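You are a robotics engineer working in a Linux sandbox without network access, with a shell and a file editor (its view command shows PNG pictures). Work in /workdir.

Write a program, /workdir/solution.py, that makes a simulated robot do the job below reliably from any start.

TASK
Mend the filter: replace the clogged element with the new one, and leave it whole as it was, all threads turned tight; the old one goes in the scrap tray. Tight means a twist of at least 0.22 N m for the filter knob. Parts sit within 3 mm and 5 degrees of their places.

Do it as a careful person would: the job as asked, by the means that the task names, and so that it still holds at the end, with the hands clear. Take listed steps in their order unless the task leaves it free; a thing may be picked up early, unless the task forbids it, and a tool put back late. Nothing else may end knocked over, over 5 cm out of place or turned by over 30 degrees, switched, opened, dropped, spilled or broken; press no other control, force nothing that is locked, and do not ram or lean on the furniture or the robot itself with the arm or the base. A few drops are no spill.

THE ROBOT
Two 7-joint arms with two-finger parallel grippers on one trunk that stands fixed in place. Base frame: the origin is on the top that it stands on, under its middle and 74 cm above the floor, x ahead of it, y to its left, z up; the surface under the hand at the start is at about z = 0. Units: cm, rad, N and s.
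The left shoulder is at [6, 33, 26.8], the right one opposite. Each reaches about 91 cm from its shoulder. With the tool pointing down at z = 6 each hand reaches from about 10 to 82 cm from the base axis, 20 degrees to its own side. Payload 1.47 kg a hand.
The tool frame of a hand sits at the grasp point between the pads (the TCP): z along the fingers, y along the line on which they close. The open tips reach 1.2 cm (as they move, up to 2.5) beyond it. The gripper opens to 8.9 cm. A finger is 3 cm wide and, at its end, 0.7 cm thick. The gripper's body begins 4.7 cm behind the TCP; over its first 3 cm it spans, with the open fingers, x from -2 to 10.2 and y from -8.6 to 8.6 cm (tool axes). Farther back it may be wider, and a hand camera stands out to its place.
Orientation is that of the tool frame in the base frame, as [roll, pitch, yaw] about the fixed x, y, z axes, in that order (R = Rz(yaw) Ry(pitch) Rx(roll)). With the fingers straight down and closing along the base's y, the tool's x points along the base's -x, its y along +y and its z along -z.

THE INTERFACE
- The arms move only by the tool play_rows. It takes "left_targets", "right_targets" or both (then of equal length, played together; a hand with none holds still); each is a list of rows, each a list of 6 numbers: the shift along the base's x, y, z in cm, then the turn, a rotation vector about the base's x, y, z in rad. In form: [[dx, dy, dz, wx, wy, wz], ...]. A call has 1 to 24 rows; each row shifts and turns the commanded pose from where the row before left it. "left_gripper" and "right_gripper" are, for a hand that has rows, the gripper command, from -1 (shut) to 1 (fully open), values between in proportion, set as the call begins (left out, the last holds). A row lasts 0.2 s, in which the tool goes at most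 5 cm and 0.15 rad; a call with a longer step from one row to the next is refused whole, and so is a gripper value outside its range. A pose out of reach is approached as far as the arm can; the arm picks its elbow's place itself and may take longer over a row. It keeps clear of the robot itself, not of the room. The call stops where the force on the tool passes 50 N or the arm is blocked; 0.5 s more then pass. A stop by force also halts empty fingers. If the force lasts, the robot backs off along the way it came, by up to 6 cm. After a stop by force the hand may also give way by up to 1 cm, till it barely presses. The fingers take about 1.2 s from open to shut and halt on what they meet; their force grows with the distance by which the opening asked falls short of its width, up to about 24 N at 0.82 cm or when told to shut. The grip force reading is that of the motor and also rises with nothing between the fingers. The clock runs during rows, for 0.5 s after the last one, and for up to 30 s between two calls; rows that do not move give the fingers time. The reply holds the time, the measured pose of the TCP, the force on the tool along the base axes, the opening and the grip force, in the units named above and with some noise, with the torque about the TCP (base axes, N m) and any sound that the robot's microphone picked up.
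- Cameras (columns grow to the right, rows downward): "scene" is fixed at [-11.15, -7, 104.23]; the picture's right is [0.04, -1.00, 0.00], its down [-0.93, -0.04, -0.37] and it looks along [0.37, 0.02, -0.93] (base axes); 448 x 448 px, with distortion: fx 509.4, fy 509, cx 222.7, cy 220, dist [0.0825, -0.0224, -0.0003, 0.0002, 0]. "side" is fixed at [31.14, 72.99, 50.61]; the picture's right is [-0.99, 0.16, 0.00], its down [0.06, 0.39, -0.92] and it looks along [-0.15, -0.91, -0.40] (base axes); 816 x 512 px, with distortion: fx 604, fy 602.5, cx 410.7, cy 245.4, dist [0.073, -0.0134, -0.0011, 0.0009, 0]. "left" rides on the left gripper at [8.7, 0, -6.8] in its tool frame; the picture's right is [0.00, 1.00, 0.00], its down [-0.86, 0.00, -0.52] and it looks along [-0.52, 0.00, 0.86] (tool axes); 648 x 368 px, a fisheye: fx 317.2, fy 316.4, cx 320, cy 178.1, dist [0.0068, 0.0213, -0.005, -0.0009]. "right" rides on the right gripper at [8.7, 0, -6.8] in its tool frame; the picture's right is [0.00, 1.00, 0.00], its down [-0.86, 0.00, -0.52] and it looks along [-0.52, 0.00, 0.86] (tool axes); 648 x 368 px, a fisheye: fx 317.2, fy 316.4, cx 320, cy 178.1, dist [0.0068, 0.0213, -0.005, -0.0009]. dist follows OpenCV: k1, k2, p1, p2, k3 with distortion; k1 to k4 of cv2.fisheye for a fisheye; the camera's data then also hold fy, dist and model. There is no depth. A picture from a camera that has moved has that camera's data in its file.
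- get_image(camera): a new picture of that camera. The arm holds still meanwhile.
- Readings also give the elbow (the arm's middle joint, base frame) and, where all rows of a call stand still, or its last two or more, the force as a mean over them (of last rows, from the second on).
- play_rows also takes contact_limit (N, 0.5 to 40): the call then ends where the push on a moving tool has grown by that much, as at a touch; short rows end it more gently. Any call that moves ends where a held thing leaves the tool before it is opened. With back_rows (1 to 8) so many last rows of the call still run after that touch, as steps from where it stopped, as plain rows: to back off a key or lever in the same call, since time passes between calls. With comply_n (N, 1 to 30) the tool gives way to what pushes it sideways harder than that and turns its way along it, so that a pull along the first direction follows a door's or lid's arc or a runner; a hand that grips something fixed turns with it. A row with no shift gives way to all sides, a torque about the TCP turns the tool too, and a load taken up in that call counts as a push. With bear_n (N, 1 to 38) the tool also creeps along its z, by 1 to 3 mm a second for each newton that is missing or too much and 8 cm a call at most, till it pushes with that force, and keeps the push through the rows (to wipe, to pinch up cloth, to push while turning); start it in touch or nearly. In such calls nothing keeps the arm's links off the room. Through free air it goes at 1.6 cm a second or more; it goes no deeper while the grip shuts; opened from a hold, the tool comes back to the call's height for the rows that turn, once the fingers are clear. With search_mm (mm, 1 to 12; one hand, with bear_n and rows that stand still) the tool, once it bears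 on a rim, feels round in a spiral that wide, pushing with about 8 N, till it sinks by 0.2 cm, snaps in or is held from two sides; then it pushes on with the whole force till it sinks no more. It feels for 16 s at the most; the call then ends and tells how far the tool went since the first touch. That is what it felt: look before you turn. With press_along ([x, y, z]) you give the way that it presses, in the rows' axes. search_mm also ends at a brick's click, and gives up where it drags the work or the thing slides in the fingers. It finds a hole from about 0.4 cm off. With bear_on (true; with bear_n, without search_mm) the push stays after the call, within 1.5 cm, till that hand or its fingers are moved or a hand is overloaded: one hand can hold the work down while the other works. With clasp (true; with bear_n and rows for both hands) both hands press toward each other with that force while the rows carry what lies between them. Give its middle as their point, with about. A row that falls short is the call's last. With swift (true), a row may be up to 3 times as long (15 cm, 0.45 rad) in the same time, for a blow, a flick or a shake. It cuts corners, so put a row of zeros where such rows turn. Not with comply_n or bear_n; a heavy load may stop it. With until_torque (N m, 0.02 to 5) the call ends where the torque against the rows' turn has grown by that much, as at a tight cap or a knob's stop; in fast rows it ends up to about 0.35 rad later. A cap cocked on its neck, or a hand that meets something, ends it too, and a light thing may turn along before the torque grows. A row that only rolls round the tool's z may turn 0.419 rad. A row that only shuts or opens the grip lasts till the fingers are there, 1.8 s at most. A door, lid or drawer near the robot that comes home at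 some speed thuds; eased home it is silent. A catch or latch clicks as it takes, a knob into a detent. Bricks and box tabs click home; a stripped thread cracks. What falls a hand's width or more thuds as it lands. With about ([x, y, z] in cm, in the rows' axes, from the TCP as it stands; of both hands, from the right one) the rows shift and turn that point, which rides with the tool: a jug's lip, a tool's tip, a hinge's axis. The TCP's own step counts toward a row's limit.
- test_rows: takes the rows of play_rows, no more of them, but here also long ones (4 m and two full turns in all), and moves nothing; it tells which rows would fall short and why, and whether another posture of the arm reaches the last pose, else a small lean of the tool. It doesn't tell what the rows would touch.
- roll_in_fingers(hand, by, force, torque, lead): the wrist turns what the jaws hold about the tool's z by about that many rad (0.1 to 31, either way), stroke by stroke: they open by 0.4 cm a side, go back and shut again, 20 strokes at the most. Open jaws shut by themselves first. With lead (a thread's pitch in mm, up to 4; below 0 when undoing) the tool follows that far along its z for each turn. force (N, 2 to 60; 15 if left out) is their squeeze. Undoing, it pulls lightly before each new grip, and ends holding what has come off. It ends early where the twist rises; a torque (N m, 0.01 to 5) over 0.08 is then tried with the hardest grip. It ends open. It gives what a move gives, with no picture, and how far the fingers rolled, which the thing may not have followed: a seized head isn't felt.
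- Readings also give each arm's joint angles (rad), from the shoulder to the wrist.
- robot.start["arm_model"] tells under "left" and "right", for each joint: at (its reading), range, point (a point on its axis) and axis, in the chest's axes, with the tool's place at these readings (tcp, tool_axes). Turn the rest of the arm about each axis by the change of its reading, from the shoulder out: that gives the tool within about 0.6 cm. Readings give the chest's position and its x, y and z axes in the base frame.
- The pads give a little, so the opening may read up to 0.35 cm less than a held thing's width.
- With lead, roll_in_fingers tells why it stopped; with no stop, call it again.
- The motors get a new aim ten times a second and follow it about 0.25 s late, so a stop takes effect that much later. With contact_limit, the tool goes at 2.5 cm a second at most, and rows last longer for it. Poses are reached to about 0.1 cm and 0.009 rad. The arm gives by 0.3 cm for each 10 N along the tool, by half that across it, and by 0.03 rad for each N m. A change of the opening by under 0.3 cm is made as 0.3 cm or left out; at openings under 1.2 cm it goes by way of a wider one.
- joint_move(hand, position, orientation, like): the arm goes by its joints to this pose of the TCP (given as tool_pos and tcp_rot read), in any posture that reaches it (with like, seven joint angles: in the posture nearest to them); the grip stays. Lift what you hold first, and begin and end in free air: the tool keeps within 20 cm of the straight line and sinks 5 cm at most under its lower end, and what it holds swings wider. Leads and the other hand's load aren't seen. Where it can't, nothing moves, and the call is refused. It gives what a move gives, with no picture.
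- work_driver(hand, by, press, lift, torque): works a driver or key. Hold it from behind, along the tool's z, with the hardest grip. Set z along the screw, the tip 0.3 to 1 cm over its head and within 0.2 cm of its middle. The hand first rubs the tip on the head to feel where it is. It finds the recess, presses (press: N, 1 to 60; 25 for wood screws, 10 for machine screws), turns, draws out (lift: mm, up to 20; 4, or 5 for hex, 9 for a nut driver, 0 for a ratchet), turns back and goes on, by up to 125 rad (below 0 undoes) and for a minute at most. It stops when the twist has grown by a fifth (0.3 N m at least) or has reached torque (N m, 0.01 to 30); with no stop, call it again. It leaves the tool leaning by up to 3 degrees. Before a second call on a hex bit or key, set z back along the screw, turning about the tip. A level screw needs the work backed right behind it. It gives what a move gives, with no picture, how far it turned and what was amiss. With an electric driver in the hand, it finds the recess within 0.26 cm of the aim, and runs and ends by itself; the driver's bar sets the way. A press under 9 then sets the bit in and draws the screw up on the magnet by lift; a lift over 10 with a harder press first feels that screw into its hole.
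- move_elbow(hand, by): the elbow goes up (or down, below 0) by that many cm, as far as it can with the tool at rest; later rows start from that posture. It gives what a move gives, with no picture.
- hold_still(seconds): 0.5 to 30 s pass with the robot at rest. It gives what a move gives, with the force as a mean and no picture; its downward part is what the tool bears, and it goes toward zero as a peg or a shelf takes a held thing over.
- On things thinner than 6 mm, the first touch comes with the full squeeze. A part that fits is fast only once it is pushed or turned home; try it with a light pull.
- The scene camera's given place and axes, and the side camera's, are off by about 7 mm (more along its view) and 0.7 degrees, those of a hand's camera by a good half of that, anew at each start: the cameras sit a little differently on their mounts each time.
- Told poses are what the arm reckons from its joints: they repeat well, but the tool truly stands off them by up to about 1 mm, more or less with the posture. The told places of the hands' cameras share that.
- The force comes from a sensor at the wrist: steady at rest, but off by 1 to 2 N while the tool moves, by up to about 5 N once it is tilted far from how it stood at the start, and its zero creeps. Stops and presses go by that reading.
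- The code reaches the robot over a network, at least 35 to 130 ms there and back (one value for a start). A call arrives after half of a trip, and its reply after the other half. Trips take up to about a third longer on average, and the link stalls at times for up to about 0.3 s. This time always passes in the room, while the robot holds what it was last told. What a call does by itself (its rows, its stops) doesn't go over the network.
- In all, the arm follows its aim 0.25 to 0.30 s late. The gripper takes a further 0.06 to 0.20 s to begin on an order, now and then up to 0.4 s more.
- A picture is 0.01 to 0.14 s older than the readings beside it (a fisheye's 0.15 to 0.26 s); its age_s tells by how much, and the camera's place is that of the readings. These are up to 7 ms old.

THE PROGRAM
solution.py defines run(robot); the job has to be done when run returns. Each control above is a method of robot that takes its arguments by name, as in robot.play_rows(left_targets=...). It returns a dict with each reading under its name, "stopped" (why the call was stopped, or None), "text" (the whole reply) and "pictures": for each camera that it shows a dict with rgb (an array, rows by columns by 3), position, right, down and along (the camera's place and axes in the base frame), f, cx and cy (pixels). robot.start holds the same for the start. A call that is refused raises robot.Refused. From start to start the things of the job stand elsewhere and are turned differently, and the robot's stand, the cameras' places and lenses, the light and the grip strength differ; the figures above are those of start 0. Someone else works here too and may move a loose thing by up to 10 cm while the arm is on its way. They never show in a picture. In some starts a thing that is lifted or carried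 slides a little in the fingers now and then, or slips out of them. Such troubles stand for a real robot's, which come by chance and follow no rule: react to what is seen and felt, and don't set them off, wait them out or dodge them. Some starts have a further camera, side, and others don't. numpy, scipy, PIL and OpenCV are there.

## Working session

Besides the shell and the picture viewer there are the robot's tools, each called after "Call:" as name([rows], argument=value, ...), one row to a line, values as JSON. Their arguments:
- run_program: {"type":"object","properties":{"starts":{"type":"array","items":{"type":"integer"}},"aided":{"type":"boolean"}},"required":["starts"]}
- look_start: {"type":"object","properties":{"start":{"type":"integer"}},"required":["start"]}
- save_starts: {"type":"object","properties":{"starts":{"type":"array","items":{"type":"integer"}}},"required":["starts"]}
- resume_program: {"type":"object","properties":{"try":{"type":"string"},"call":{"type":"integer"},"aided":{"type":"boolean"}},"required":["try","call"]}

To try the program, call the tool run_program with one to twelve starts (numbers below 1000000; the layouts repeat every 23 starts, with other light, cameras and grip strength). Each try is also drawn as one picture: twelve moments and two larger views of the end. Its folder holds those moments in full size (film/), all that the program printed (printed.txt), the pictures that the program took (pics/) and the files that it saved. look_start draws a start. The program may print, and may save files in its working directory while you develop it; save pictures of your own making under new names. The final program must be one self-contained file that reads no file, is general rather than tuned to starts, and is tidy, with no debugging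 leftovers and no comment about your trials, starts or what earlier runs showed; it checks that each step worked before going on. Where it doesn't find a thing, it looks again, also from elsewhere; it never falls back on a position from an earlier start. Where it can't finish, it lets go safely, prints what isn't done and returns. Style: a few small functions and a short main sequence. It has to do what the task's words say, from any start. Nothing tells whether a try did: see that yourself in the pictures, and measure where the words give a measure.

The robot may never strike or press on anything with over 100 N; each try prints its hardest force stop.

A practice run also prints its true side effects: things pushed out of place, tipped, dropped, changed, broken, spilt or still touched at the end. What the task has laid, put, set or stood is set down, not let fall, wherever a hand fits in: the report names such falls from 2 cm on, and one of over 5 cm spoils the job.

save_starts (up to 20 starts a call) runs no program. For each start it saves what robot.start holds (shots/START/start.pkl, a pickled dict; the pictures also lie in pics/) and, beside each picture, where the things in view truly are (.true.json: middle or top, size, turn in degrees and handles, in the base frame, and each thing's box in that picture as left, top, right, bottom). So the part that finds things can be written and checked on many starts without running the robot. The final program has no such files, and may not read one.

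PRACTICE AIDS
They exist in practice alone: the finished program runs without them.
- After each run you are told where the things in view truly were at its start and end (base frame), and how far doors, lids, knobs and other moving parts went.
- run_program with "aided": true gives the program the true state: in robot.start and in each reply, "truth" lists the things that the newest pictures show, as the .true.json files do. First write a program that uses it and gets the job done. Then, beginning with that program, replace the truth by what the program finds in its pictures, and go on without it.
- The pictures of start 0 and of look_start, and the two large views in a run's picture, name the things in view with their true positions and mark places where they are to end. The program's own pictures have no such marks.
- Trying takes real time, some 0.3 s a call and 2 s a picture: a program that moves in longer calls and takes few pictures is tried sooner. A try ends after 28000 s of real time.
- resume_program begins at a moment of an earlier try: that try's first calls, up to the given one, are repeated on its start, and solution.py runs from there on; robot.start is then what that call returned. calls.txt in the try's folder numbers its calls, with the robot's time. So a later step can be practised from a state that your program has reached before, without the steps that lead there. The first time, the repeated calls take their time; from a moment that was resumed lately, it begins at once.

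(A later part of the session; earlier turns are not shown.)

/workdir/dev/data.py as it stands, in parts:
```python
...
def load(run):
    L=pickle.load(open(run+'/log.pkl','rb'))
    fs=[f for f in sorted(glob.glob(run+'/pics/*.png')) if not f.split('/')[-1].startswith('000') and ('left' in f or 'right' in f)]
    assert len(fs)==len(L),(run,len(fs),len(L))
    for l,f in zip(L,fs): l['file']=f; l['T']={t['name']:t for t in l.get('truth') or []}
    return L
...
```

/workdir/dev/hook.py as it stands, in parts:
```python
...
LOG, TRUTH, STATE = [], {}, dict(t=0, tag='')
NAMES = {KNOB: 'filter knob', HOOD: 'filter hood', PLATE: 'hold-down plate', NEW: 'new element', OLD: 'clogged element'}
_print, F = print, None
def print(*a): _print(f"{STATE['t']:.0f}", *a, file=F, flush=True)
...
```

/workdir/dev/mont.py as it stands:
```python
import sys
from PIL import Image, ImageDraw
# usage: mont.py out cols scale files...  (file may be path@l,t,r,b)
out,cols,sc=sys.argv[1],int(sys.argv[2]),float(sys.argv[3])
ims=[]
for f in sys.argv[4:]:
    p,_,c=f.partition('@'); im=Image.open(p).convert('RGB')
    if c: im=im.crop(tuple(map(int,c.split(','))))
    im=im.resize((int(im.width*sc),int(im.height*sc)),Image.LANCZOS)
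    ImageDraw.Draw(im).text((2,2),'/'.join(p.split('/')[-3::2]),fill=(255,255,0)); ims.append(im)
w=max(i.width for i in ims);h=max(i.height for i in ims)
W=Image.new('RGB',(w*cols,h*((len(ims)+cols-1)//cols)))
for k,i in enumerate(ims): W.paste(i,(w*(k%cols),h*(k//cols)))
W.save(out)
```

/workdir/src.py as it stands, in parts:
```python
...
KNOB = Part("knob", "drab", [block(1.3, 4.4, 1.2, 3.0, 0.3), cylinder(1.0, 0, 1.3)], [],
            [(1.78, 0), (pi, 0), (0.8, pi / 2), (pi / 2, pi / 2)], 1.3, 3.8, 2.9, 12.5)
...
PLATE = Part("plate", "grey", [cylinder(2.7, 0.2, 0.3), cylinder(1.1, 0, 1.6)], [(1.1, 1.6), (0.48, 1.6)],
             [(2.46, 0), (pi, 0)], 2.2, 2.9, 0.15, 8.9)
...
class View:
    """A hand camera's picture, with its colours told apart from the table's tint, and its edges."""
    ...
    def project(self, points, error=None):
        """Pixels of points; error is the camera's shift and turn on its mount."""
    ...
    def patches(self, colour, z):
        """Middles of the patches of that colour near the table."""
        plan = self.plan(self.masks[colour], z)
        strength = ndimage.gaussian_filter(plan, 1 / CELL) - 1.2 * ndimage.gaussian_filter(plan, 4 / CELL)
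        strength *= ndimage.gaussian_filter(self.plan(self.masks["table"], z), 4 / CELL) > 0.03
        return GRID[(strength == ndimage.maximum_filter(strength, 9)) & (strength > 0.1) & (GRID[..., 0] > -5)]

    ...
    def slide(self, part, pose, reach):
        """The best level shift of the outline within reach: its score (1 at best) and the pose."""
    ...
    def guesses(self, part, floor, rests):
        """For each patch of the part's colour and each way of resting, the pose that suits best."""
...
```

```bash
cd /workdir; for r in runs/020_*; do echo "== $r"; grep -E " The |Stopped|CRASH|torques|screw_on|False" $r/log.txt | cut -c1-150 | head -24; done
```

```text
== runs/020_start0
406 The new element: it is no longer where it was.
772 screw_on knob True yaw -93 wing -0 
776 torques [0.4  0.38 0.27 0.3  0.58 0.43 0.34 0.25] 14
== runs/020_start1
681 screw_on knob True yaw -121 wing -0 
685 torques [0.32 0.49 0.36 0.17 0.62 0.63 0.58 0.54] 15
== runs/020_start10
225 The knob: it slipped out of the fingers.
482 The plate: it is no longer where it was.
512 The plate: it is no longer where it was.
541 The plate: it is no longer where it was.
568 The plate: it is no longer where it was.
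608 The plate: it is no longer where it was.
639 The plate: it is no longer where it was.
679 take plate (False, np.float64(0.45)) held 2.03 at [15.33 53.98  2.89 -3.14 -0.01] cpu 3.8
708 The plate: it is no longer where it was.
750 take plate (False, np.float64(0.45)) held 2.21 at [16.8  56.74  2.96  3.14  0.01] cpu 4.6
1038 screw_on knob True yaw -89 wing 0 
1042 torques [0.39 0.29 0.24 0.2  0.51 0.45 0.33 0.3 ] 12
== runs/020_start11
686 screw_on knob True yaw -87 wing -0 
690 torques [0.39 0.24 0.36 0.17 0.49 0.41 0.37 0.33] 12
== runs/020_start12
341 The old element: it slipped out of the fingers.
377 The old element: it is no longer where it was.
626 fit hood False 
875 screw_on knob True yaw -93 wing 180 
879 torques [0.34 0.49 0.22 0.43 0.45 0.56 0.52 0.35] 14
== runs/020_start3
447 fit new element False 
546 fit new element False 
895 screw_on knob True yaw -96 wing 180 
899 torques [0.43 0.34 0.28 0.25 0.65 0.6  0.39 0.31] 15
== runs/020_start4
224 The hood: it slipped out of the fingers.
268 The hood: it slipped out of the fingers.
449 take new element (False, np.float64(0.45)) held 5.56 at [10.17 22.3   5.36 -0.79  0.45] 
542 The plate: it slipped out of the fingers.
571 The plate: it is no longer where it was.
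611 take plate (False, np.float64(0.45)) held 2.2 at [15.16 55.96  2.93  3.13  0.01] cpu 4.4
695 The hood: it slipped out of the fingers.
734 take hood (False, np.float64(-1.1207963267948966)) held 3.6 at [16.1  55.71  5.54  2.72  0.44] cpu 4.4
798 The hood: the fingers missed it.
1063 screw_on knob True yaw -91 wing 180 
1066 torques [0.47 0.27 0.19 0.27 0.54 0.45 0.38 0.17] 13
== runs/020_start5
467 The hood: it is no longer where it was.
722 screw_on knob True yaw -91 wing 180 
726 torques [0.4  0.17 0.38 0.23 0.5  0.38 0.56 0.18] 13
== runs/020_start6
448 The hood: it slipped out of the fingers.
490 take hood (False, np.float64(-1.1207963267948966)) held 3.31 at [32.53 34.8   5.46 -1.38  0.45] cpu 4.2
607 fit hood False 
614 The hood: it slipped out of the fingers.
650 The hood: the fingers missed it.
691 The hood: the fingers missed it.
729 The hood: the fingers missed it.
769 The hood: the fingers missed it.
810 The hood: the fingers missed it.
848 The hood: the fingers missed it.
848 Stopped: the hood could not be brought to its place. Not done: close filter.
853 torques [] 0
== runs/020_start7
676 screw_on knob True yaw -91 wing 0 
681 torques [0.43 0.38 0.42 0.26 0.45 0.5  0.51 0.43] 13
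== runs/020_start8
78 Stopped: the filter is not seen. Not done: find filter, open filter, scrap old element, fit new element, close filter.
84 torques [] 0
== runs/020_start9
266 The plate: it slipped out of the fingers.
303 The plate: something is in the way.
462 The new element: it slipped out of the fingers.
496 The new element: it is no longer where it was.
663 fit hood False 
690 The hood: it is no longer where it was.
722 The hood: something is in the way.
979 screw_on knob True yaw -90 wing 0 
984 torques [0.53 0.25 0.41 0.2  0.54 0.5  0.5  0.3 ] 12
```

```bash
cd /workdir && sed -n '/fit plate/,$p' runs/020_start6/log.txt | cut -c1-210 | head -70; echo; cat runs/020_start8/log.txt
```

```text
432 fit plate True 
432 choose [26.   52.   10.25  0.79  0.  ] twist 0.03 of 32 tests 1 
436 confirm hood [26.16 52.15  0.    2.36  0.    0.  ] shift [0.16 0.15 0.  ] truth [26.1, 52.0, 4.5] yaw 0.0 tilt 0 
442 confirm hood [26.16 52.05  0.    2.36  0.    0.  ] shift [ 0.  -0.1  0. ] truth [26.1, 52.0, 4.5] yaw 0.0 tilt 0 
445 take hood (True, np.float64(0.0)) held 3.6 at [26.16 52.11 10.28  0.78 -0.  ] 
445 choose [27.34 10.07 13.65  5.5   0.  ] twist 0.04 of 16 tests 1 
448    >> ['heard: thud', 'stopped in row 5 (left hand): the held thing left the tool; the commanded pose is now the measured one']
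448 The hood: it slipped out of the fingers.
469 search hood [30.95 44.92  4.2   4.88  1.57  0.  ] mid [31.52 40.65  4.2 ] truth [31.5, 40.3, 4.2] yaw 10.0 tilt 90 cpu 4.1
469 choose [32.58 35.01  5.5   4.88  0.45] twist -1.48 of 4 tests 7 
480 confirm hood [30.69 44.59  4.2   4.89  1.57  0.  ] shift [-0.26 -0.33  0.01] truth [31.5, 40.3, 4.2] yaw 10.0 tilt 90 
488 confirm hood [30.69 44.68  4.2   4.9   1.57  0.  ] shift [-0.01  0.09  0.01] truth [31.5, 40.3, 4.2] yaw 10.0 tilt 90 
490 take hood (False, np.float64(-1.1207963267948966)) held 3.31 at [32.53 34.8   5.46 -1.38  0.45] cpu 4.2
497 choose [30.   36.   10.25  5.5  -1.12] twist -0.91 of 2960 tests 5 
513 touch True z 10.18 to 8.25 
536 search hood [31.02 35.24  0.    0.    0.    0.  ] mid [31.02 35.24  4.53] truth [30.8, 35.2, 4.5] yaw 22.0 tilt 0 cpu 3.2
536 choose [31.02 35.24 10.25  0.    0.  ] twist -0.09 of 32 tests 7 
542 confirm hood [30.95 35.16  0.    0.    0.    0.  ] shift [-0.07 -0.08  0.  ] truth [30.8, 35.2, 4.5] yaw 22.0 tilt 0 
548 confirm hood [30.78 35.19  0.    0.    0.    0.  ] shift [-0.16  0.03  0.  ] truth [30.8, 35.2, 4.5] yaw 22.0 tilt 0 
551 take hood (True, np.float64(0.0)) held 3.31 at [30.85 35.21 10.21 -0.01  0.01] cpu 3.3
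551 choose [27.34 10.07 13.65  5.5   0.  ] twist 0.04 of 16 tests 1 
573 touch True z 14.27 to 13.05 
590    >> ['the left tool went since the first touch: [-0.04, -0.14, -0.03]']
607    >> ['the left tool went since the first touch: [-0.16, 0.0, 0.01]']
607 fit hood False 
610 choose [30.   36.   10.25  0.    0.  ] twist -0.12 of 2960 tests 1 
614    >> ['heard: thud', 'stopped in row 11 (left hand): the held thing left the tool; the commanded pose is now the measured one']
614 The hood: it slipped out of the fingers.
636 search hood [27.34 10.07  3.4  -0.    0.    0.  ] mid [27.34 10.07  7.93] truth [45.7, 24.4, 4.7] yaw 93.0 tilt 148 cpu 3.9
636 choose [27.34 10.07 13.65  5.5   0.  ] twist 0.04 of 32 tests 7 
650 The hood: the fingers missed it.
672 search hood [27.34 10.07  3.4  -0.    0.    0.  ] mid [27.34 10.07  7.93] truth [45.7, 24.4, 4.7] yaw 93.0 tilt 148 cpu 3.9
672 choose [27.34 10.07 13.65  4.32  0.  ] twist -1.14 of 32 tests 7 
691 The hood: the fingers missed it.
714 search hood [27.34 10.07  3.4  -0.    0.    0.  ] mid [27.34 10.07  7.93] truth [45.7, 24.4, 4.7] yaw 93.0 tilt 148 cpu 3.9
714 choose [27.34 10.07 13.65  0.39  0.  ] twist 1.21 of 32 tests 7 
729 The hood: the fingers missed it.
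750 search hood [27.34 10.07  3.4  -0.    0.    0.  ] mid [27.34 10.07  7.93] truth [45.7, 24.4, 4.7] yaw 93.0 tilt 148 cpu 4.1
750 choose [27.34 10.07 13.65  3.14  0.  ] twist -2.32 of 32 tests 7 
769 The hood: the fingers missed it.
795 search hood [27.34 10.07  3.4  -0.    0.    0.  ] mid [27.34 10.07  7.93] truth [45.7, 24.4, 4.7] yaw 93.0 tilt 148 cpu 4.2
795 choose [27.34 10.07 13.65  1.57  0.  ] twist 2.39 of 32 tests 7 
810 The hood: the fingers missed it.
833 search hood [27.34 10.07  3.4  -0.    0.    0.  ] mid [27.34 10.07  7.93] truth [45.7, 24.4, 4.7] yaw 93.0 tilt 148 cpu 3.6
833 choose [27.34 10.07 13.65  5.5   0.  ] twist 0.04 of 32 tests 7 
848 The hood: the fingers missed it.
848 Stopped: the hood could not be brought to its place. Not done: close filter.
853 torques [] 0
853 END

78 Stopped: the filter is not seen. Not done: find filter, open filter, scrap old element, fit new element, close filter.
84 torques [] 0
84 END
```

```bash
cd /workdir && python dev/mont.py v/m.png 2 1 $(ls runs/020_start8/pics/*left.png | sed -n 2,7p)
```

```text
(no output)
```

View /workdir/v/m.png

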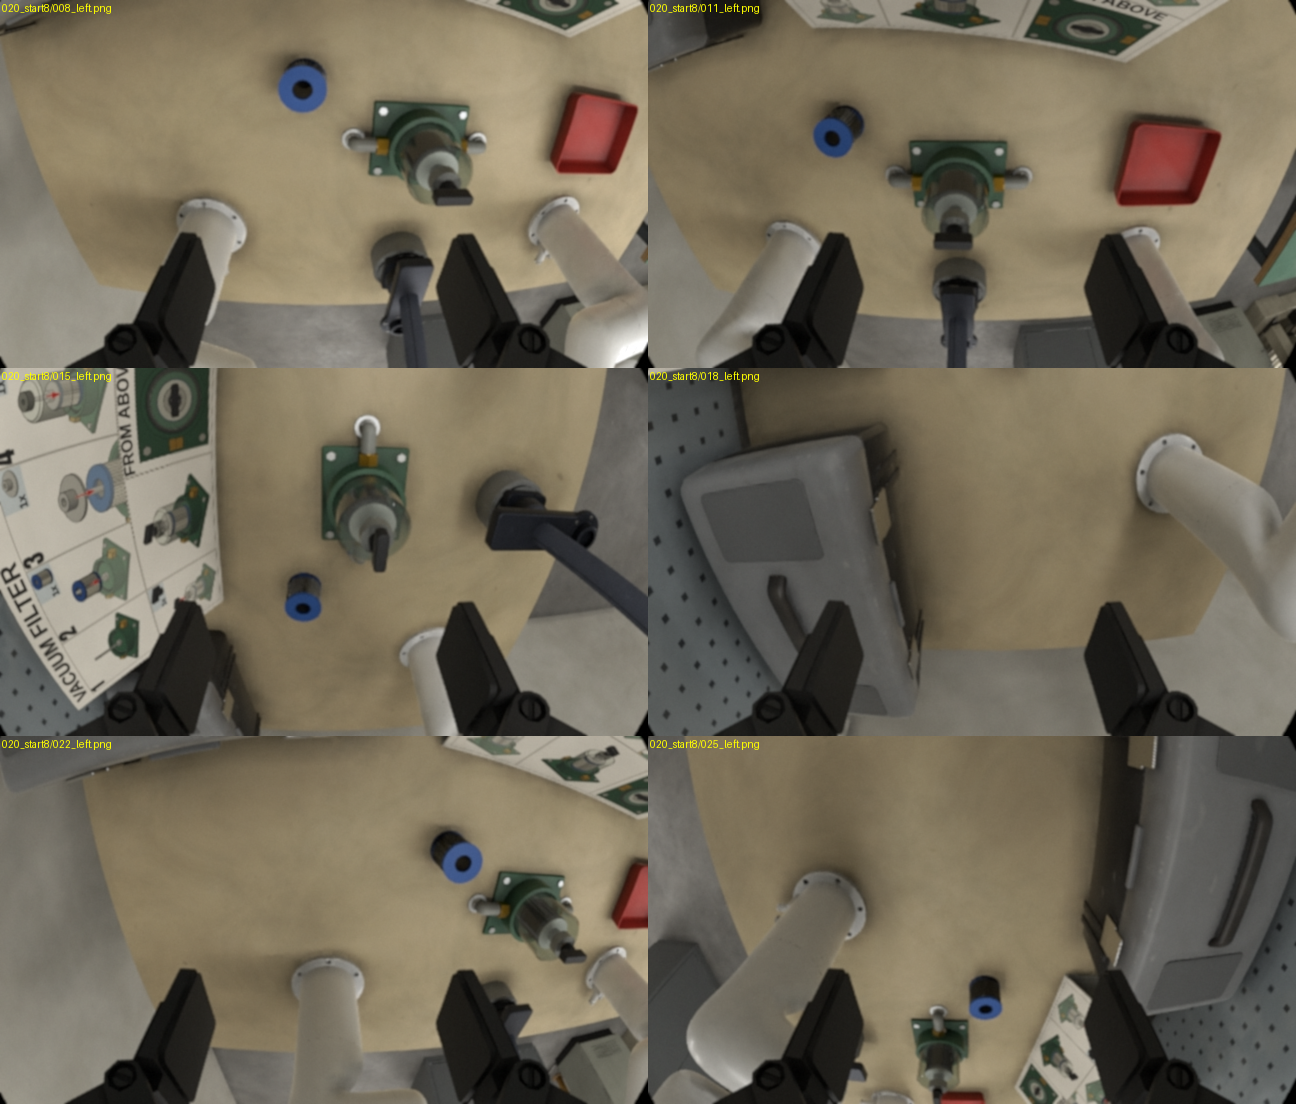

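```bash
cd /workdir && cat > dev/dbg2.py <<'E'
import sys; sys.path[:0]=['.','dev']
from src import *; from data import *
np.set_printoptions(suppress=True,precision=2,linewidth=200)
for run in sys.argv[1:]:
  L=load(run); tint=None; c=L[0]['T']['filter knob']['centre']; print(run,c)
  for l in L[:6 if len(sys.argv)>2 else 18]:
    v=View(pic(l),np.zeros(6),tint); tint=v.tint; p=v.patches('drab',15); d=norm(p-c[:2],axis=1)
    pose=np.array([*c[:2],12.5,0,0,0.])
    g=[q for q in v.guesses(KNOB,12.5,[(0,0)]) if norm(q[:2]-c[:2])<3]
    print(len(p),round(d.min(),1),*v.slide(KNOB,pose,1.5), g)
E
python dev/dbg2.py runs/020_start8; python dev/dbg2.py runs/020_start0 runs/020_start7
```

```text
runs/020_start8 [22.3, 0.0, 14.0]
19 4.9 0.9010870430140228 [22.55 -0.25 12.5   0.    0.    0.  ] []
22 4.4 0.8519697119188786 [22.56 -0.26 12.5   0.    0.    0.  ] []
20 4.2 0.9171800698656835 [22.07 -0.23 12.5   0.    0.    0.  ] []
11 27.3 0.0 [20.99 -1.31 12.5   0.    0.    0.  ] []
23 7.7 0.8647078251938143 [22.3  -0.35 12.5   0.    0.    0.  ] []
21 6.5 0.5616334521427944 [22.3  0.9 12.5  0.   0.   0. ] []
16 2.7 0.808181232825738 [22.09 -0.43 12.5   0.    0.    0.  ] [array([24.61,  1.03, 12.5 ,  3.6 ,  0.  ,  0.  ])]
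23 5.9 0.8850911935985859 [22.3  -0.26 12.5   0.    0.    0.  ] []
23 4.9 0.9300665629789403 [22.04 -0.26 12.5   0.    0.    0.  ] []
12 17.3 0.0 [20.99 -1.31 12.5   0.    0.    0.  ] []
14 5.4 0.9071674724252047 [22.02 -0.56 12.5   0.    0.    0.  ] []
23 4.6 0.6816946952807937 [22.3   0.39 12.5   0.    0.    0.  ] []
22 6.9 0.891387182475704 [22.6  0.  12.5  0.   0.   0. ] []
22 3.4 0.7466541244306881 [22.87 -0.28 12.5   0.    0.    0.  ] []
19 4.1 0.8560310373016036 [22.07 -0.23 12.5   0.    0.    0.  ] []
10 11.6 0.0 [21.01 -1.29 12.5   0.    0.    0.  ] []
24 3.3 0.1780580624552531 [21.06 -1.24 12.5   0.    0.    0.  ] []
21 8.8 0.24030376998358413 [23.75  0.48 12.5   0.    0.    0.  ] []
runs/020_start0 [22.3, 0.0, 14.0]
21 4.5 0.8736361947584317 [22.05 -0.5  12.5   0.    0.    0.  ] []
24 5.2 0.8223467449734392 [22.04  0.   12.5   0.    0.    0.  ] []
18 3.7 0.9044245008560926 [22.3   0.23 12.5   0.    0.    0.  ] []
12 21.8 0.0 [20.99 -1.31 12.5   0.    0.    0.  ] []
25 7.3 0.8662500911023563 [21.95 -1.04 12.5   0.    0.    0.  ] []
21 8.9 0.44679407823828704 [22.3  -0.45 12.5   0.    0.    0.  ] []
runs/020_start7 [22.3, 0.0, 14.0]
23 5.6 0.895945862224184 [23.05 -0.75 12.5   0.    0.    0.  ] []
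27 5.9 0.8466786692440798 [23.07 -0.26 12.5   0.    0.    0.  ] []
19 4.1 0.9143772692080204 [21.85 -0.68 12.5   0.    0.    0.  ] []
11 26.9 0.0 [20.99 -1.31 12.5   0.    0.    0.  ] []
27 1.2 0.8934860361997862 [23.   -1.39 12.5   0.    0.    0.  ] [array([23.21, -1.16, 12.5 ,  0.  ,  0.  ,  0.  ])]
20 2.3 0.4407050911863033 [23.21  0.91 12.5   0.    0.    0.  ] []
```

```bash
cd /workdir && f(){ awk -v a=$2 -v b=$3 '$1>=a && $1<=b' runs/020_start$1/log.txt | grep -v "^[0-9]* *>> \['heard" | sed 's/np.float64//; s/  */ /g; s/; the commanded.*//' | cut -c1-170; echo; }; echo S4; f 4 200 330; f 4 530 850; echo S9; f 9 250 350; f 9 440 560; f 9 640 790
```

```text
S4
205 touch True z 3.94 to 1.80 
208 choose [27.35 10.02 13.65 5.11 0. ] twist -0.36 of 32 tests 1 
219 take hood (True, (0.0)) held 3.32 at [27.37 9.96 13.64 -1.18 0. ] 
219 choose [24. 50. 10.25 0.79 0. ] twist 0.03 of 2320 tests 1 
224 The hood: it slipped out of the fingers.
248 search hood [27.98 46.43 0. 0. 0. 0. ] mid [27.98 46.43 4.53] truth [27.7, 46.6, 4.5] yaw 10.0 tilt 0 cpu 4.3
248 choose [27.98 46.43 10.25 0.39 0. ] twist -0.16 of 32 tests 7 
254 confirm hood [27.81 46.7 0. 0. 0. 0. ] shift [-0.17 0.27 0. ] truth [27.7, 46.6, 4.5] yaw 10.0 tilt 0 
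260 confirm hood [27.62 46.57 0. 0. 0. 0. ] shift [-0.19 -0.13 0. ] truth [27.7, 46.6, 4.5] yaw 10.0 tilt 0 
263 take hood (True, (0.0)) held 3.52 at [27.7 46.65 10.25 0.4 0.01] cpu 4.4
263 choose [30. 50. 10.25 0.79 0. ] twist 0.17 of 2400 tests 1 
268 The hood: it slipped out of the fingers.
289 search hood [30.21 49.8 0. 0. 0. 0. ] mid [30.21 49.8 4.53] truth [30.0, 50.0, 4.5] yaw 23.0 tilt 0 cpu 5.0
289 choose [30.21 49.8 10.25 5.89 0. ] twist -1.00 of 32 tests 7 
299 confirm hood [30.15 49.88 0. 0. 0. 0. ] shift [-0.06 0.07 0. ] truth [30.0, 50.0, 4.5] yaw 23.0 tilt 0 
304 confirm hood [29.99 49.95 0. 0. 0. 0. ] shift [-0.15 0.08 0. ] truth [30.0, 50.0, 4.5] yaw 23.0 tilt 0 
307 take hood (True, (0.0)) held 3.6 at [30.01 49.98 10.28 -0.39 0. ] cpu 5.2
307 choose [30. 50. 10.25 5.89 0. ] twist -1.01 of 2400 tests 1 
320 touch True z 10.30 to 8.25 
323 choose [27.35 10.02 11.8 5.11 0. ] twist -0.36 of 32 tests 1 

537 confirm plate [16.12 55.79 0. 2.75 0. 0. ] shift [-0.03 -0.18 0. ] truth [16.1, 56.0, 0.8] yaw 45.0 tilt 0 
540 take plate (True, (0.0)) held 2.04 at [16.16 55.8 2.92 1.18 -0. ] 
540 choose [27.35 10.02 11.8 5.11 0. ] twist -0.36 of 16 tests 1 
542 The plate: it slipped out of the fingers.
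566 search plate [16.24 54.49 1.6 0. 3.14 0. ] mid [16.24 54.49 0.8 ] truth [16.0, 55.7, 0.8] yaw 45.0 tilt 0 cpu 3.2
566 choose [16.24 54.49 2.9 0. 0.45] twist -1.13 of 4 tests 7 
571 The plate: it is no longer where it was.
593 search plate [17.04 54.68 1.6 0. 3.14 0. ] mid [17.04 54.68 0.8 ] truth [16.0, 55.7, 0.8] yaw 45.0 tilt 0 cpu 4.3
593 choose [17.04 54.68 2.9 3.14 0. ] twist 2.04 of 4 tests 7 
600 confirm plate [15.66 55.67 1.6 0. 3.14 0. ] shift [-1.38 0.99 0. ] truth [16.0, 55.7, 0.8] yaw 45.0 tilt 0 
608 confirm plate [15.19 55.88 1.6 0. 3.14 0. ] shift [-0.48 0.22 0. ] truth [16.0, 55.7, 0.8] yaw 45.0 tilt 0 
611 take plate (False, (0.45)) held 2.2 at [15.16 55.96 2.93 3.13 0.01] cpu 4.4
619 choose [16. 58. 2.9 2.75 0.45] twist 1.56 of 1472 tests 1 
631 touch True z 3.37 to 0.90 
635 choose [16. 58. 2.9 2.75 0. ] twist 1.56 of 32 tests 1 
636 confirm plate [17.72 57.18 0. 4.32 0. 0. ] shift [ 1.72 -0.82 0. ] truth [17.9, 57.3, 0.8] yaw 23.0 tilt 0 
645 confirm plate [17.87 57.13 0. 4.32 0. 0. ] shift [ 0.15 -0.05 0. ] truth [17.9, 57.3, 0.8] yaw 23.0 tilt 0 
648 take plate (True, (0.0)) held 2.2 at [17.91 57.12 2.91 2.75 -0.01] 
648 choose [27.35 10.02 11.8 5.11 0. ] twist -0.36 of 16 tests 1 
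663 touch True z 16.00 to 11.20 
678 >> ['the left tool went since the first touch: [0.04, 0.15, -0.04]', 'stopped in row 2 (left hand): it sank and bears again, or is held from two sides
681 fit plate True 
681 choose [30. 50. 10.25 0.79 0. ] twist 0.17 of 32 tests 1 
685 confirm hood [30.24 50.06 0. 7.46 0. 0. ] shift [0.24 0.06 0. ] truth [30.1, 50.1, 4.5] yaw 23.0 tilt 0 
690 confirm hood [30.06 49.96 0. 7.46 0. 0. ] shift [-0.17 -0.1 0. ] truth [30.1, 50.1, 4.5] yaw 23.0 tilt 0 
693 take hood (True, (0.0)) held 3.36 at [30.05 50.03 10.23 0.78 -0. ] 
693 choose [27.35 10.02 13.65 5.11 0. ] twist -0.36 of 16 tests 1 
695 >> ['stopped in row 4 (left hand): the held thing left the tool
695 The hood: it slipped out of the fingers.
717 search hood [25.3 51.97 4.2 2.72 1.57 0. ] mid [21.67 53.41 4.2 ] truth [21.1, 53.6, 4.2] yaw 66.0 tilt 90 cpu 4.2
717 choose [16.14 56.1 5.5 2.72 0.45] twist 1.56 of 4 tests 7 
724 confirm hood [25.06 51.85 4.2 2.72 1.57 0. ] shift [-0.24 -0.12 0.01] truth [21.1, 53.6, 4.2] yaw 66.0 tilt 90 
731 confirm hood [25.25 51.66 4.2 2.72 1.57 0. ] shift [ 0.18 -0.19 -0. ] truth [21.1, 53.6, 4.2] yaw 66.0 tilt 90 
734 take hood (False, (-1.1207963267948966)) held 3.6 at [16.1 55.71 5.54 2.72 0.44] cpu 4.4
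741 choose [16. 56. 10.25 1.96 -1.12] twist 0.80 of 2464 tests 4 
757 touch True z 10.02 to 8.25 
782 search hood [27.35 10.02 3.4 3.13 0. 0. ] mid [27.35 10.02 7.93] truth [15.5, 57.3, 4.5] yaw -28.0 tilt 0 cpu 4.5
782 choose [27.35 10.02 13.65 5.11 0. ] twist -0.36 of 32 tests 7 
798 The hood: the fingers missed it.
820 search hood [16.08 57.24 0. 0. 0. 0. ] mid [16.08 57.24 4.53] truth [15.5, 57.3, 4.5] yaw -28.0 tilt 0 cpu 5.0
820 choose [16.08 57.24 10.25 0.79 0. ] twist -0.39 of 32 tests 7 
828 confirm hood [15.67 57.3 0. 0. 0. 0. ] shift [-0.42 0.05 0. ] truth [15.5, 57.3, 4.5] yaw -28.0 tilt 0 
834 confirm hood [15.52 57.23 0. 0. 0. 0. ] shift [-0.14 -0.07 0. ] truth [15.5, 57.3, 4.5] yaw -28.0 tilt 0 
836 take hood (True, (0.0)) held 3.44 at [15.54 57.23 10.29 0.79 -0. ] cpu 5.2
836 choose [27.35 10.02 13.65 3.93 0. ] twist -1.53 of 16 tests 1 

S9
261 take plate (True, (0.0)) held 2.2 at [32.33 0.04 11.81 -0.78 0. ] 
261 choose [44. 46. 2.9 1.18 0. ] twist 0.85 of 2416 tests 1 
266 The plate: it slipped out of the fingers.
290 search plate [45.23 39.91 1.6 0. 3.14 0. ] mid [45.23 39.91 0.8 ] truth [45.6, 41.4, 0.8] yaw 11.0 tilt 0 cpu 4.1
290 choose [45.23 39.91 2.9 0. 0. ] twist -0.17 of 4 tests 7 
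297 confirm plate [46.15 41.31 1.6 0. 3.14 0. ] shift [0.91 1.4 0. ] truth [45.6, 41.4, 0.8] yaw 11.0 tilt 0 
303 The plate: something is in the way.
324 search plate [45.71 41.36 0. 0. 0. 0. ] mid [45.71 41.36 0.8 ] truth [45.6, 41.4, 0.8] yaw 11.0 tilt 0 cpu 4.2
324 choose [45.71 41.36 2.9 5.11 0. ] twist -1.39 of 32 tests 7 
334 confirm plate [45.6 41.23 0. 0. 0. 0. ] shift [-0.11 -0.13 0. ] truth [45.6, 41.4, 0.8] yaw 11.0 tilt 0 
343 confirm plate [45.58 41.41 0. 0. 0. 0. ] shift [-0.03 0.18 0. ] truth [45.6, 41.4, 0.8] yaw 11.0 tilt 0 
346 take plate (True, (0.0)) held 2.17 at [45.58 41.45 2.9 -1.18 0. ] cpu 4.3
346 choose [44. 46. 2.9 5.5 0. ] twist -1.12 of 3040 tests 1 

440 search new element [41.67 30.17 0. 0. 0. 0. ] mid [41.67 30.17 2.75] truth [41.7, 30.3, 2.8] yaw -121.0 tilt 0 
440 choose [41.67 30.17 5.4 4.71 0. ] twist -1.49 of 32 tests 8 
447 confirm new element [41.63 30.21 0. 0. 0. 0. ] shift [-0.04 0.04 0. ] truth [41.7, 30.3, 2.8] yaw -121.0 tilt 0 
454 confirm new element [41.71 30.32 0. 0. 0. 0. ] shift [0.07 0.11 0. ] truth [41.7, 30.3, 2.8] yaw -121.0 tilt 0 
458 take new element (True, (0.0)) held 5.59 at [41.68 30.36 5.43 -1.57 0.01] 
458 choose [32.28 0.02 8.8 5.5 0. ] twist 0.11 of 16 tests 1 
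462 The new element: it slipped out of the fingers.
483 search new element [38.69 10.06 0. 0. 0. 0. ] mid [38.69 10.06 2.75] truth [38.6, 9.8, 3.1] yaw -125.0 tilt 9 
483 choose [38.69 10.06 5.4 5.11 0. ] twist -0.57 of 32 tests 7 
488 confirm new element [38.7 10.04 0. 0. 0. 0. ] shift [ 0.01 -0.03 0. ] truth [38.6, 9.8, 3.1] yaw -125.0 tilt 9 
496 The new element: it is no longer where it was.
518 search new element [38.51 9.65 0. 0. 0. 0. ] mid [38.51 9.65 2.75] truth [38.6, 9.8, 3.1] yaw -125.0 tilt 9 
518 choose [38.51 9.65 5.4 0.79 0. ] twist 1.41 of 32 tests 7 
523 confirm new element [38.53 9.97 0. 0. 0. 0. ] shift [0.02 0.33 0. ] truth [38.6, 9.8, 3.1] yaw -125.0 tilt 9 
531 confirm new element [38.59 10.16 0. 0. 0. 0. ] shift [0.06 0.19 0. ] truth [38.6, 9.8, 3.1] yaw -125.0 tilt 9 
534 take new element (True, (0.0)) held 5.43 at [38.57 10.03 5.45 0.79 -0. ] 
534 choose [32.28 0.02 8.8 5.5 0. ] twist 0.11 of 16 tests 1 
558 touch True z 9.62 to 8.20 

647 touch True z 14.04 to 13.05 
653 >> ['the left tool went since the first touch: [0.2, -0.07, -0.02]', 'stopped in row 2 (left hand): it sank and bears again, or is held from two sides
663 >> ['the left tool went since the first touch: [-0.14, 0.13, -0.03]', 'stopped in row 2 (left hand): it sank and bears again, or is held from two sides
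663 fit hood False 
667 choose [44. 28. 10.25 5.89 0. ] twist -0.26 of 4368 tests 1 
680 touch True z 10.58 to 8.25 
684 choose [44. 28. 10.25 5.89 0. ] twist -0.26 of 32 tests 1 
684 confirm hood [44.03 28.02 0. 7.46 0. 0. ] shift [0.03 0.02 0. ] truth [44.0, 28.1, 4.5] yaw -64.0 tilt 0 
690 The hood: it is no longer where it was.
712 search hood [49.73 36.09 0. 0. 0. 0. ] mid [49.73 36.09 4.53] truth [49.8, 36.1, 4.5] yaw -65.0 tilt 0 cpu 3.5
712 choose [49.73 36.09 10.25 1.57 0. ] twist 1.50 of 32 tests 7 
718 confirm hood [49.84 36.15 0. 0. 0. 0. ] shift [0.11 0.05 0. ] truth [49.8, 36.1, 4.5] yaw -65.0 tilt 0 
722 The hood: something is in the way.
745 search hood [49.79 35.86 0. 0. 0. 0. ] mid [49.79 35.86 4.53] truth [49.8, 36.1, 4.5] yaw -65.0 tilt 0 cpu 4.1
745 choose [49.79 35.86 10.25 2.75 0. ] twist 2.68 of 32 tests 7 
752 confirm hood [49.72 36.11 0. 0. 0. 0. ] shift [-0.07 0.25 0. ] truth [49.8, 36.1, 4.5] yaw -65.0 tilt 0 
758 confirm hood [49.72 36.16 0. 0. 0. 0. ] shift [-0. 0.05 0. ] truth [49.8, 36.1, 4.5] yaw -65.0 tilt 0 
761 take hood (True, (0.0)) held 3.61 at [49.7 36.17 10.28 2.75 -0. ] cpu 4.3
761 choose [32.28 0.02 13.65 5.5 0. ] twist 0.11 of 16 tests 1 
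788 touch True z 13.70 to 13.05 
```

```bash
cd /workdir && f(){ awk -v a=$2 -v b=$3 '$1>=a && $1<=b' runs/020_start$1/log.txt | grep -v "^[0-9]* *>> \['heard" | sed 's/np.float64//; s/  */ /g; s/; the commanded.*//' | cut -c1-170; echo; }; echo S10; f 10 210 300; f 10 475 800; echo S3; f 3 385 620; echo S12; f 12 325 430; f 12 560 690
```

```text
S10
221 take knob (True, (0.0)) held 1.28 at [27.26 -0.04 17.07 0.57 0.01] 
221 choose [30. 24. 3.8 5.89 0. ] twist -0.03 of 3920 tests 1 
225 The knob: it slipped out of the fingers.
245 search knob [30.84 21.63 0. 4.43 0. 0. ] mid [30.84 21.63 1.5 ] truth [30.7, 21.9, 1.5] yaw 163.0 tilt 0 cpu 14.1
245 choose [30.84 21.63 3.8 6. 0. ] twist 0.15 of 4 tests 7 
263 confirm knob [30.81 21.8 0. 4.43 0. 0. ] shift [-0.02 0.17 0. ] truth [30.7, 21.9, 1.5] yaw 163.0 tilt 0 
272 confirm knob [30.76 21.78 0. 4.42 0. 0. ] shift [-0.05 -0.02 -0.01] truth [30.7, 21.9, 1.5] yaw 163.0 tilt 0 
274 take knob (True, (0.0)) held 1.28 at [30.76 21.78 3.85 -0.29 0. ] cpu 14.2
274 choose [36. 24. 3.8 5.89 0. ] twist -0.10 of 3984 tests 1 
288 touch True z 3.85 to 1.80 
292 choose [27.32 -0.07 13.65 5.11 0. ] twist -0.18 of 32 tests 1 

482 The plate: it is no longer where it was.
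506 search plate [16.85 52.73 1.6 0. 3.14 0. ] mid [16.85 52.73 0.8 ] truth [16.6, 54.0, 0.8] yaw 17.0 tilt 0 cpu 3.8
506 choose [16.85 52.73 2.9 0. 0.45] twist -1.07 of 4 tests 7 
512 The plate: it is no longer where it was.
533 search plate [17.29 52.96 1.6 0. 3.14 0. ] mid [17.29 52.96 0.8 ] truth [16.6, 54.0, 0.8] yaw 17.0 tilt 0 cpu 3.6
533 choose [17.29 52.96 2.9 0. 0.45] twist -1.06 of 4 tests 7 
541 The plate: it is no longer where it was.
562 search plate [17.26 52.98 1.6 0. 3.14 0. ] mid [17.26 52.98 0.8 ] truth [16.6, 54.0, 0.8] yaw 17.0 tilt 0 cpu 3.1
562 choose [17.26 52.98 2.9 0. 0.45] twist -1.06 of 4 tests 7 
568 The plate: it is no longer where it was.
591 search plate [17.27 53.23 1.6 0. 3.14 0. ] mid [17.27 53.23 0.8 ] truth [16.6, 54.0, 0.8] yaw 17.0 tilt 0 cpu 3.8
591 choose [17.27 53.23 2.9 3.14 0. ] twist 2.08 of 4 tests 7 
599 confirm plate [16.52 54.07 1.6 0. 3.14 0. ] shift [-0.75 0.84 0. ] truth [16.6, 54.0, 0.8] yaw 17.0 tilt 0 
608 The plate: it is no longer where it was.
631 search plate [17.32 53.55 1.6 0. 3.14 0. ] mid [17.32 53.55 0.8 ] truth [16.6, 54.0, 0.8] yaw 17.0 tilt 0 cpu 3.5
631 choose [17.32 53.55 2.9 0. 0.45] twist -1.07 of 4 tests 7 
639 The plate: it is no longer where it was.
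661 search plate [17.2 53.05 1.6 0. 3.14 0. ] mid [17.2 53.05 0.8 ] truth [16.6, 54.0, 0.8] yaw 17.0 tilt 0 cpu 3.6
661 choose [17.2 53.05 2.9 3.14 0. ] twist 2.08 of 4 tests 7 
667 confirm plate [16.44 54.11 1.6 0. 3.14 0. ] shift [-0.76 1.06 0. ] truth [16.6, 54.0, 0.8] yaw 17.0 tilt 0 
676 confirm plate [15.38 53.97 1.6 0. 3.14 0. ] shift [-1.06 -0.14 0. ] truth [16.6, 54.0, 0.8] yaw 17.0 tilt 0 
679 take plate (False, (0.45)) held 2.03 at [15.33 53.98 2.89 -3.14 -0.01] cpu 3.8
687 choose [20. 58. 2.9 0.39 0.45] twist -0.67 of 2864 tests 1 
703 touch True z 3.09 to 0.90 
706 choose [20. 58. 2.9 0.39 0. ] twist -0.67 of 32 tests 1 
708 The plate: it is no longer where it was.
730 search plate [17.63 55.72 1.6 0. 3.14 0. ] mid [17.63 55.72 0.8 ] truth [17.5, 57.0, 0.8] yaw -134.0 tilt 0 cpu 4.5
730 choose [17.63 55.72 2.9 3.14 0. ] twist 2.04 of 4 tests 7 
738 confirm plate [17.39 56.93 1.6 0. 3.14 0. ] shift [-0.24 1.2 0. ] truth [17.5, 57.0, 0.8] yaw -134.0 tilt 0 
747 confirm plate [16.73 56.74 1.6 0. 3.14 0. ] shift [-0.66 -0.19 0. ] truth [17.5, 57.0, 0.8] yaw -134.0 tilt 0 
750 take plate (False, (0.45)) held 2.21 at [16.8 56.74 2.96 3.14 0.01] cpu 4.6
758 choose [26. 58. 2.9 0.39 0.45] twist -0.50 of 2864 tests 1 
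773 touch True z 3.49 to 0.90 
777 choose [26. 58. 2.9 0.39 0. ] twist -0.50 of 32 tests 1 
778 confirm plate [24.66 57.24 0. 1.96 0. 0. ] shift [-1.34 -0.76 0. ] truth [24.6, 57.2, 0.8] yaw 68.0 tilt 0 
787 confirm plate [24.65 57.25 0. 1.96 0. 0. ] shift [-0.02 0.02 0. ] truth [24.6, 57.2, 0.8] yaw 68.0 tilt 0 
789 take plate (True, (0.0)) held 2.21 at [24.71 57.26 2.95 0.4 0. ] 
789 choose [27.32 -0.07 11.8 5.11 0. ] twist -0.18 of 16 tests 1 

S3
388 confirm new element [24.32 31.15 0. 0. 0. 0. ] shift [-0.05 -0.21 0. ] truth [24.4, 31.2, 2.8] yaw -164.0 tilt 0 
396 confirm new element [24.39 31.2 0. 0. 0. 0. ] shift [0.08 0.05 0. ] truth [24.4, 31.2, 2.8] yaw -164.0 tilt 0 
399 take new element (True, (0.0)) held 5.42 at [24.38 31.25 5.46 1.57 -0. ] 
399 choose [22.26 5.04 8.8 5.11 0. ] twist -0.13 of 16 tests 1 
425 touch True z 9.10 to 8.20 
443 >> ['the left tool went since the first touch: [-0.06, 0.08, 0.04]']
447 >> ['the left tool went since the first touch: [0.16, -0.13, -0.01]', 'stopped in row 2 (left hand): it sank and bears again, or is held from two sides
447 fit new element False 
453 choose [36. 54. 5.4 2.36 0. ] twist 1.75 of 960 tests 1 
469 touch True z 5.72 to 3.40 
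472 choose [36. 54. 5.4 2.36 0. ] twist 1.75 of 32 tests 1 
473 confirm new element [35.9 53.94 0. 3.93 0. 0. ] shift [-0.1 -0.06 0. ] truth [36.0, 53.9, 2.8] yaw -120.0 tilt 0 
481 confirm new element [36.04 53.89 0. 3.93 0. 0. ] shift [ 0.14 -0.05 0. ] truth [36.0, 53.9, 2.8] yaw -120.0 tilt 0 
484 take new element (True, (0.0)) held 5.38 at [36.06 53.92 5.41 2.36 0. ] 
484 choose [22.26 5.04 8.8 5.11 0. ] twist -0.13 of 16 tests 1 
512 touch True z 9.42 to 8.20 
529 >> ['the left tool went since the first touch: [0.01, 0.16, 0.01]']
546 >> ['the left tool went since the first touch: [-0.28, -0.1, 0.05]']
546 fit new element False 
551 choose [36. 54. 5.4 2.36 0. ] twist 1.75 of 1008 tests 1 
567 touch True z 6.03 to 3.40 
570 choose [36. 54. 5.4 2.36 0. ] twist 1.75 of 32 tests 1 
571 confirm new element [35.85 54.04 0. 3.93 0. 0. ] shift [-0.15 0.04 0. ] truth [36.0, 54.0, 2.8] yaw -120.0 tilt 0 
579 confirm new element [36.04 53.92 0. 3.93 0. 0. ] shift [ 0.19 -0.12 0. ] truth [36.0, 54.0, 2.8] yaw -120.0 tilt 0 
582 take new element (True, (0.0)) held 5.38 at [36.03 53.86 5.36 2.36 -0.01] 
582 choose [22.26 5.04 8.8 5.11 0. ] twist -0.13 of 16 tests 1 
609 touch True z 9.32 to 8.20 
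616 >> ['the left tool went since the first touch: [0.0, 0.26, 0.02]', 'stopped in row 2 (left hand): it sank and bears again, or is held from two sides
619 fit new element True 
619 choose [34. 26. 2.9 3.53 0. ] twist -2.50 of 32 tests 1 

S12
326 calibrate old element [27.23 5.07 2.96] error [ 0.06 0.27 -0.1 ] [0.04 0.19 0.04] truth [27.3, 5.0, 6.2] yaw -90.0 tilt 0 
326 choose [27.32 5.03 8.8 1.18 0. ] twist 0.12 of 32 tests 1 
339 take old element (True, (0.0)) held 5.57 at [27.35 5.05 8.79 1.18 -0. ] 
341 >> ['stopped in row 5 (right hand): the held thing left the tool
341 The old element: it slipped out of the fingers.
362 search old element [26.02 5.17 3. 0. 0. 0. ] mid [26.02 5.17 5.75] truth [26.6, 5.4, 6.9] yaw -99.0 tilt 1 cpu 2.1
362 choose [26.02 5.17 8.4 0. 0. ] twist -1.09 of 32 tests 8 
370 confirm old element [25.8 5.63 3. 0. 0. 0. ] shift [-0.23 0.46 0. ] truth [26.6, 5.4, 6.9] yaw -99.0 tilt 1 
377 The old element: it is no longer where it was.
400 search old element [27.32 5.03 3.4 3.14 0. 0. ] mid [27.32 5.03 6.15] truth [26.6, 5.4, 6.9] yaw -99.0 tilt 1 cpu 2.4
400 choose [27.32 5.03 8.8 2.36 0. ] twist 1.30 of 32 tests 7 
421 take old element (True, (0.0)) held 5.6 at [27.36 5.08 8.75 2.36 0. ] cpu 2.4
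427 tray [ 30.5 -28. ] 
430 tray [ 30.5 -28. ] 

560 confirm hood [34.13 48.11 0. 1.96 0. 0. ] shift [0.13 0.11 0. ] truth [34.1, 48.0, 4.5] yaw -25.0 tilt 0 
566 confirm hood [34.08 47.92 0. 1.96 0. 0. ] shift [-0.05 -0.19 0. ] truth [34.1, 48.0, 4.5] yaw -25.0 tilt 0 
569 take hood (True, (0.0)) held 3.6 at [34.1 48.02 10.25 0.4 -0.01] 
569 choose [27.32 5.03 13.65 5.5 0. ] twist 0.13 of 16 tests 1 
593 touch True z 14.35 to 13.05 
610 >> ['the left tool went since the first touch: [-0.06, -0.07, -0.05]']
626 >> ['the left tool went since the first touch: [-0.08, -0.01, 0.04]']
626 fit hood False 
630 choose [30. 30. 10.25 0. 0. ] twist 0.12 of 3472 tests 1 
643 touch True z 10.39 to 8.25 
646 choose [30. 30. 10.25 0. 0. ] twist 0.12 of 32 tests 1 
647 confirm hood [30.01 30.11 0. 1.57 0. 0. ] shift [0.01 0.11 0. ] truth [29.9, 30.0, 4.5] yaw -50.0 tilt 0 
653 confirm hood [29.98 30.03 0. 1.57 0. 0. ] shift [-0.04 -0.08 0. ] truth [29.9, 30.0, 4.5] yaw -50.0 tilt 0 
656 take hood (True, (0.0)) held 3.55 at [30.06 30.02 10.21 -0. 0. ] 
656 choose [27.32 5.03 13.65 5.5 0. ] twist 0.13 of 16 tests 1 
679 touch True z 13.63 to 13.05 
682 fit hood True 
682 choose [42. 26. 3.8 0. 0. ] twist 0.19 of 4 tests 1 
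684 confirm knob [42.16 26.15 0. 1.58 0. 0. ] shift [0.16 0.15 0.01] truth [42.0, 26.0, 1.5] yaw -180.0 tilt 0 
```

```bash
cd /workdir && cat > dev/dbg3.py <<'E'
import sys; sys.path[:0]=['.','dev']
from src import *; from data import *
np.set_printoptions(suppress=True,precision=2,linewidth=200)
ims=[]
for run in ('runs/020_start10','runs/020_start9','runs/020_start4'):
  L=load(run); err,tint=[l['cal'] for l in L if 'cal' in l and l['side']=='left'][0]
  row=[]
  for l in [l for l in L if l['tag'] in('search plate',)][:6]+[l for l in L if l['tag'] in('confirm plate',)][2:4]:
    t=l['T'].get('hold-down plate')
    if not t: continue
    v=View(pic(l),err,tint); c=t['centre']; up=np.array([*c[:2],0,0,0,0.]); dn=np.array([*c[:2],1.6,0,pi,0.])
    print(run,l['tag'],v.slide(PLATE,up,0.4)[0].round(2),v.slide(PLATE,dn,0.3)[0].round(2),v.slide(PLATE,dn,2)[0].round(2))
    u,w=v.project(np.array(c)).astype(int); im=Image.fromarray(v.picture['rgb']).crop((u-40,w-40,u+40,w+40)).resize((160,160),Image.LANCZOS); row.append(np.array(im))
  ims.append(np.hstack((row+[row[0]*0]*8)[:8]))
Image.fromarray(np.vstack(ims)).save('v/m.png')
E
python dev/dbg3.py
```

```text
runs/020_start10 search plate 0.43 0.52 0.81
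runs/020_start10 search plate 0.43 0.37 0.84
runs/020_start10 search plate -0.17 0.05 0.28
runs/020_start10 search plate 0.78 0.33 0.94
runs/020_start10 search plate 0.81 0.53 0.94
runs/020_start10 search plate 0.74 0.71 0.71
runs/020_start10 confirm plate 0.58 0.32 0.49
runs/020_start10 confirm plate 0.56 0.32 0.51
runs/020_start9 search plate 0.69 0.14 0.96
runs/020_start9 search plate 0.31 -0.06 0.74
runs/020_start9 search plate 0.43 0.22 0.41
runs/020_start9 search plate 0.8 0.26 0.96
runs/020_start9 search plate 0.84 0.55 0.96
runs/020_start9 search plate 0.25 0.34 0.42
runs/020_start9 confirm plate 0.9 0.21 0.87
runs/020_start9 confirm plate 0.78 0.97 0.99
runs/020_start4 search plate 0.29 -0.12 0.67
runs/020_start4 search plate 0.31 -0.05 0.58
runs/020_start4 search plate 0.14 0.22 0.38
runs/020_start4 search plate 0.72 0.48 0.96
runs/020_start4 search plate 0.52 0.15 0.96
runs/020_start4 search plate 0.47 0.38 0.55
runs/020_start4 confirm plate 0.51 0.28 0.49
runs/020_start4 confirm plate 0.86 0.83 0.96
```

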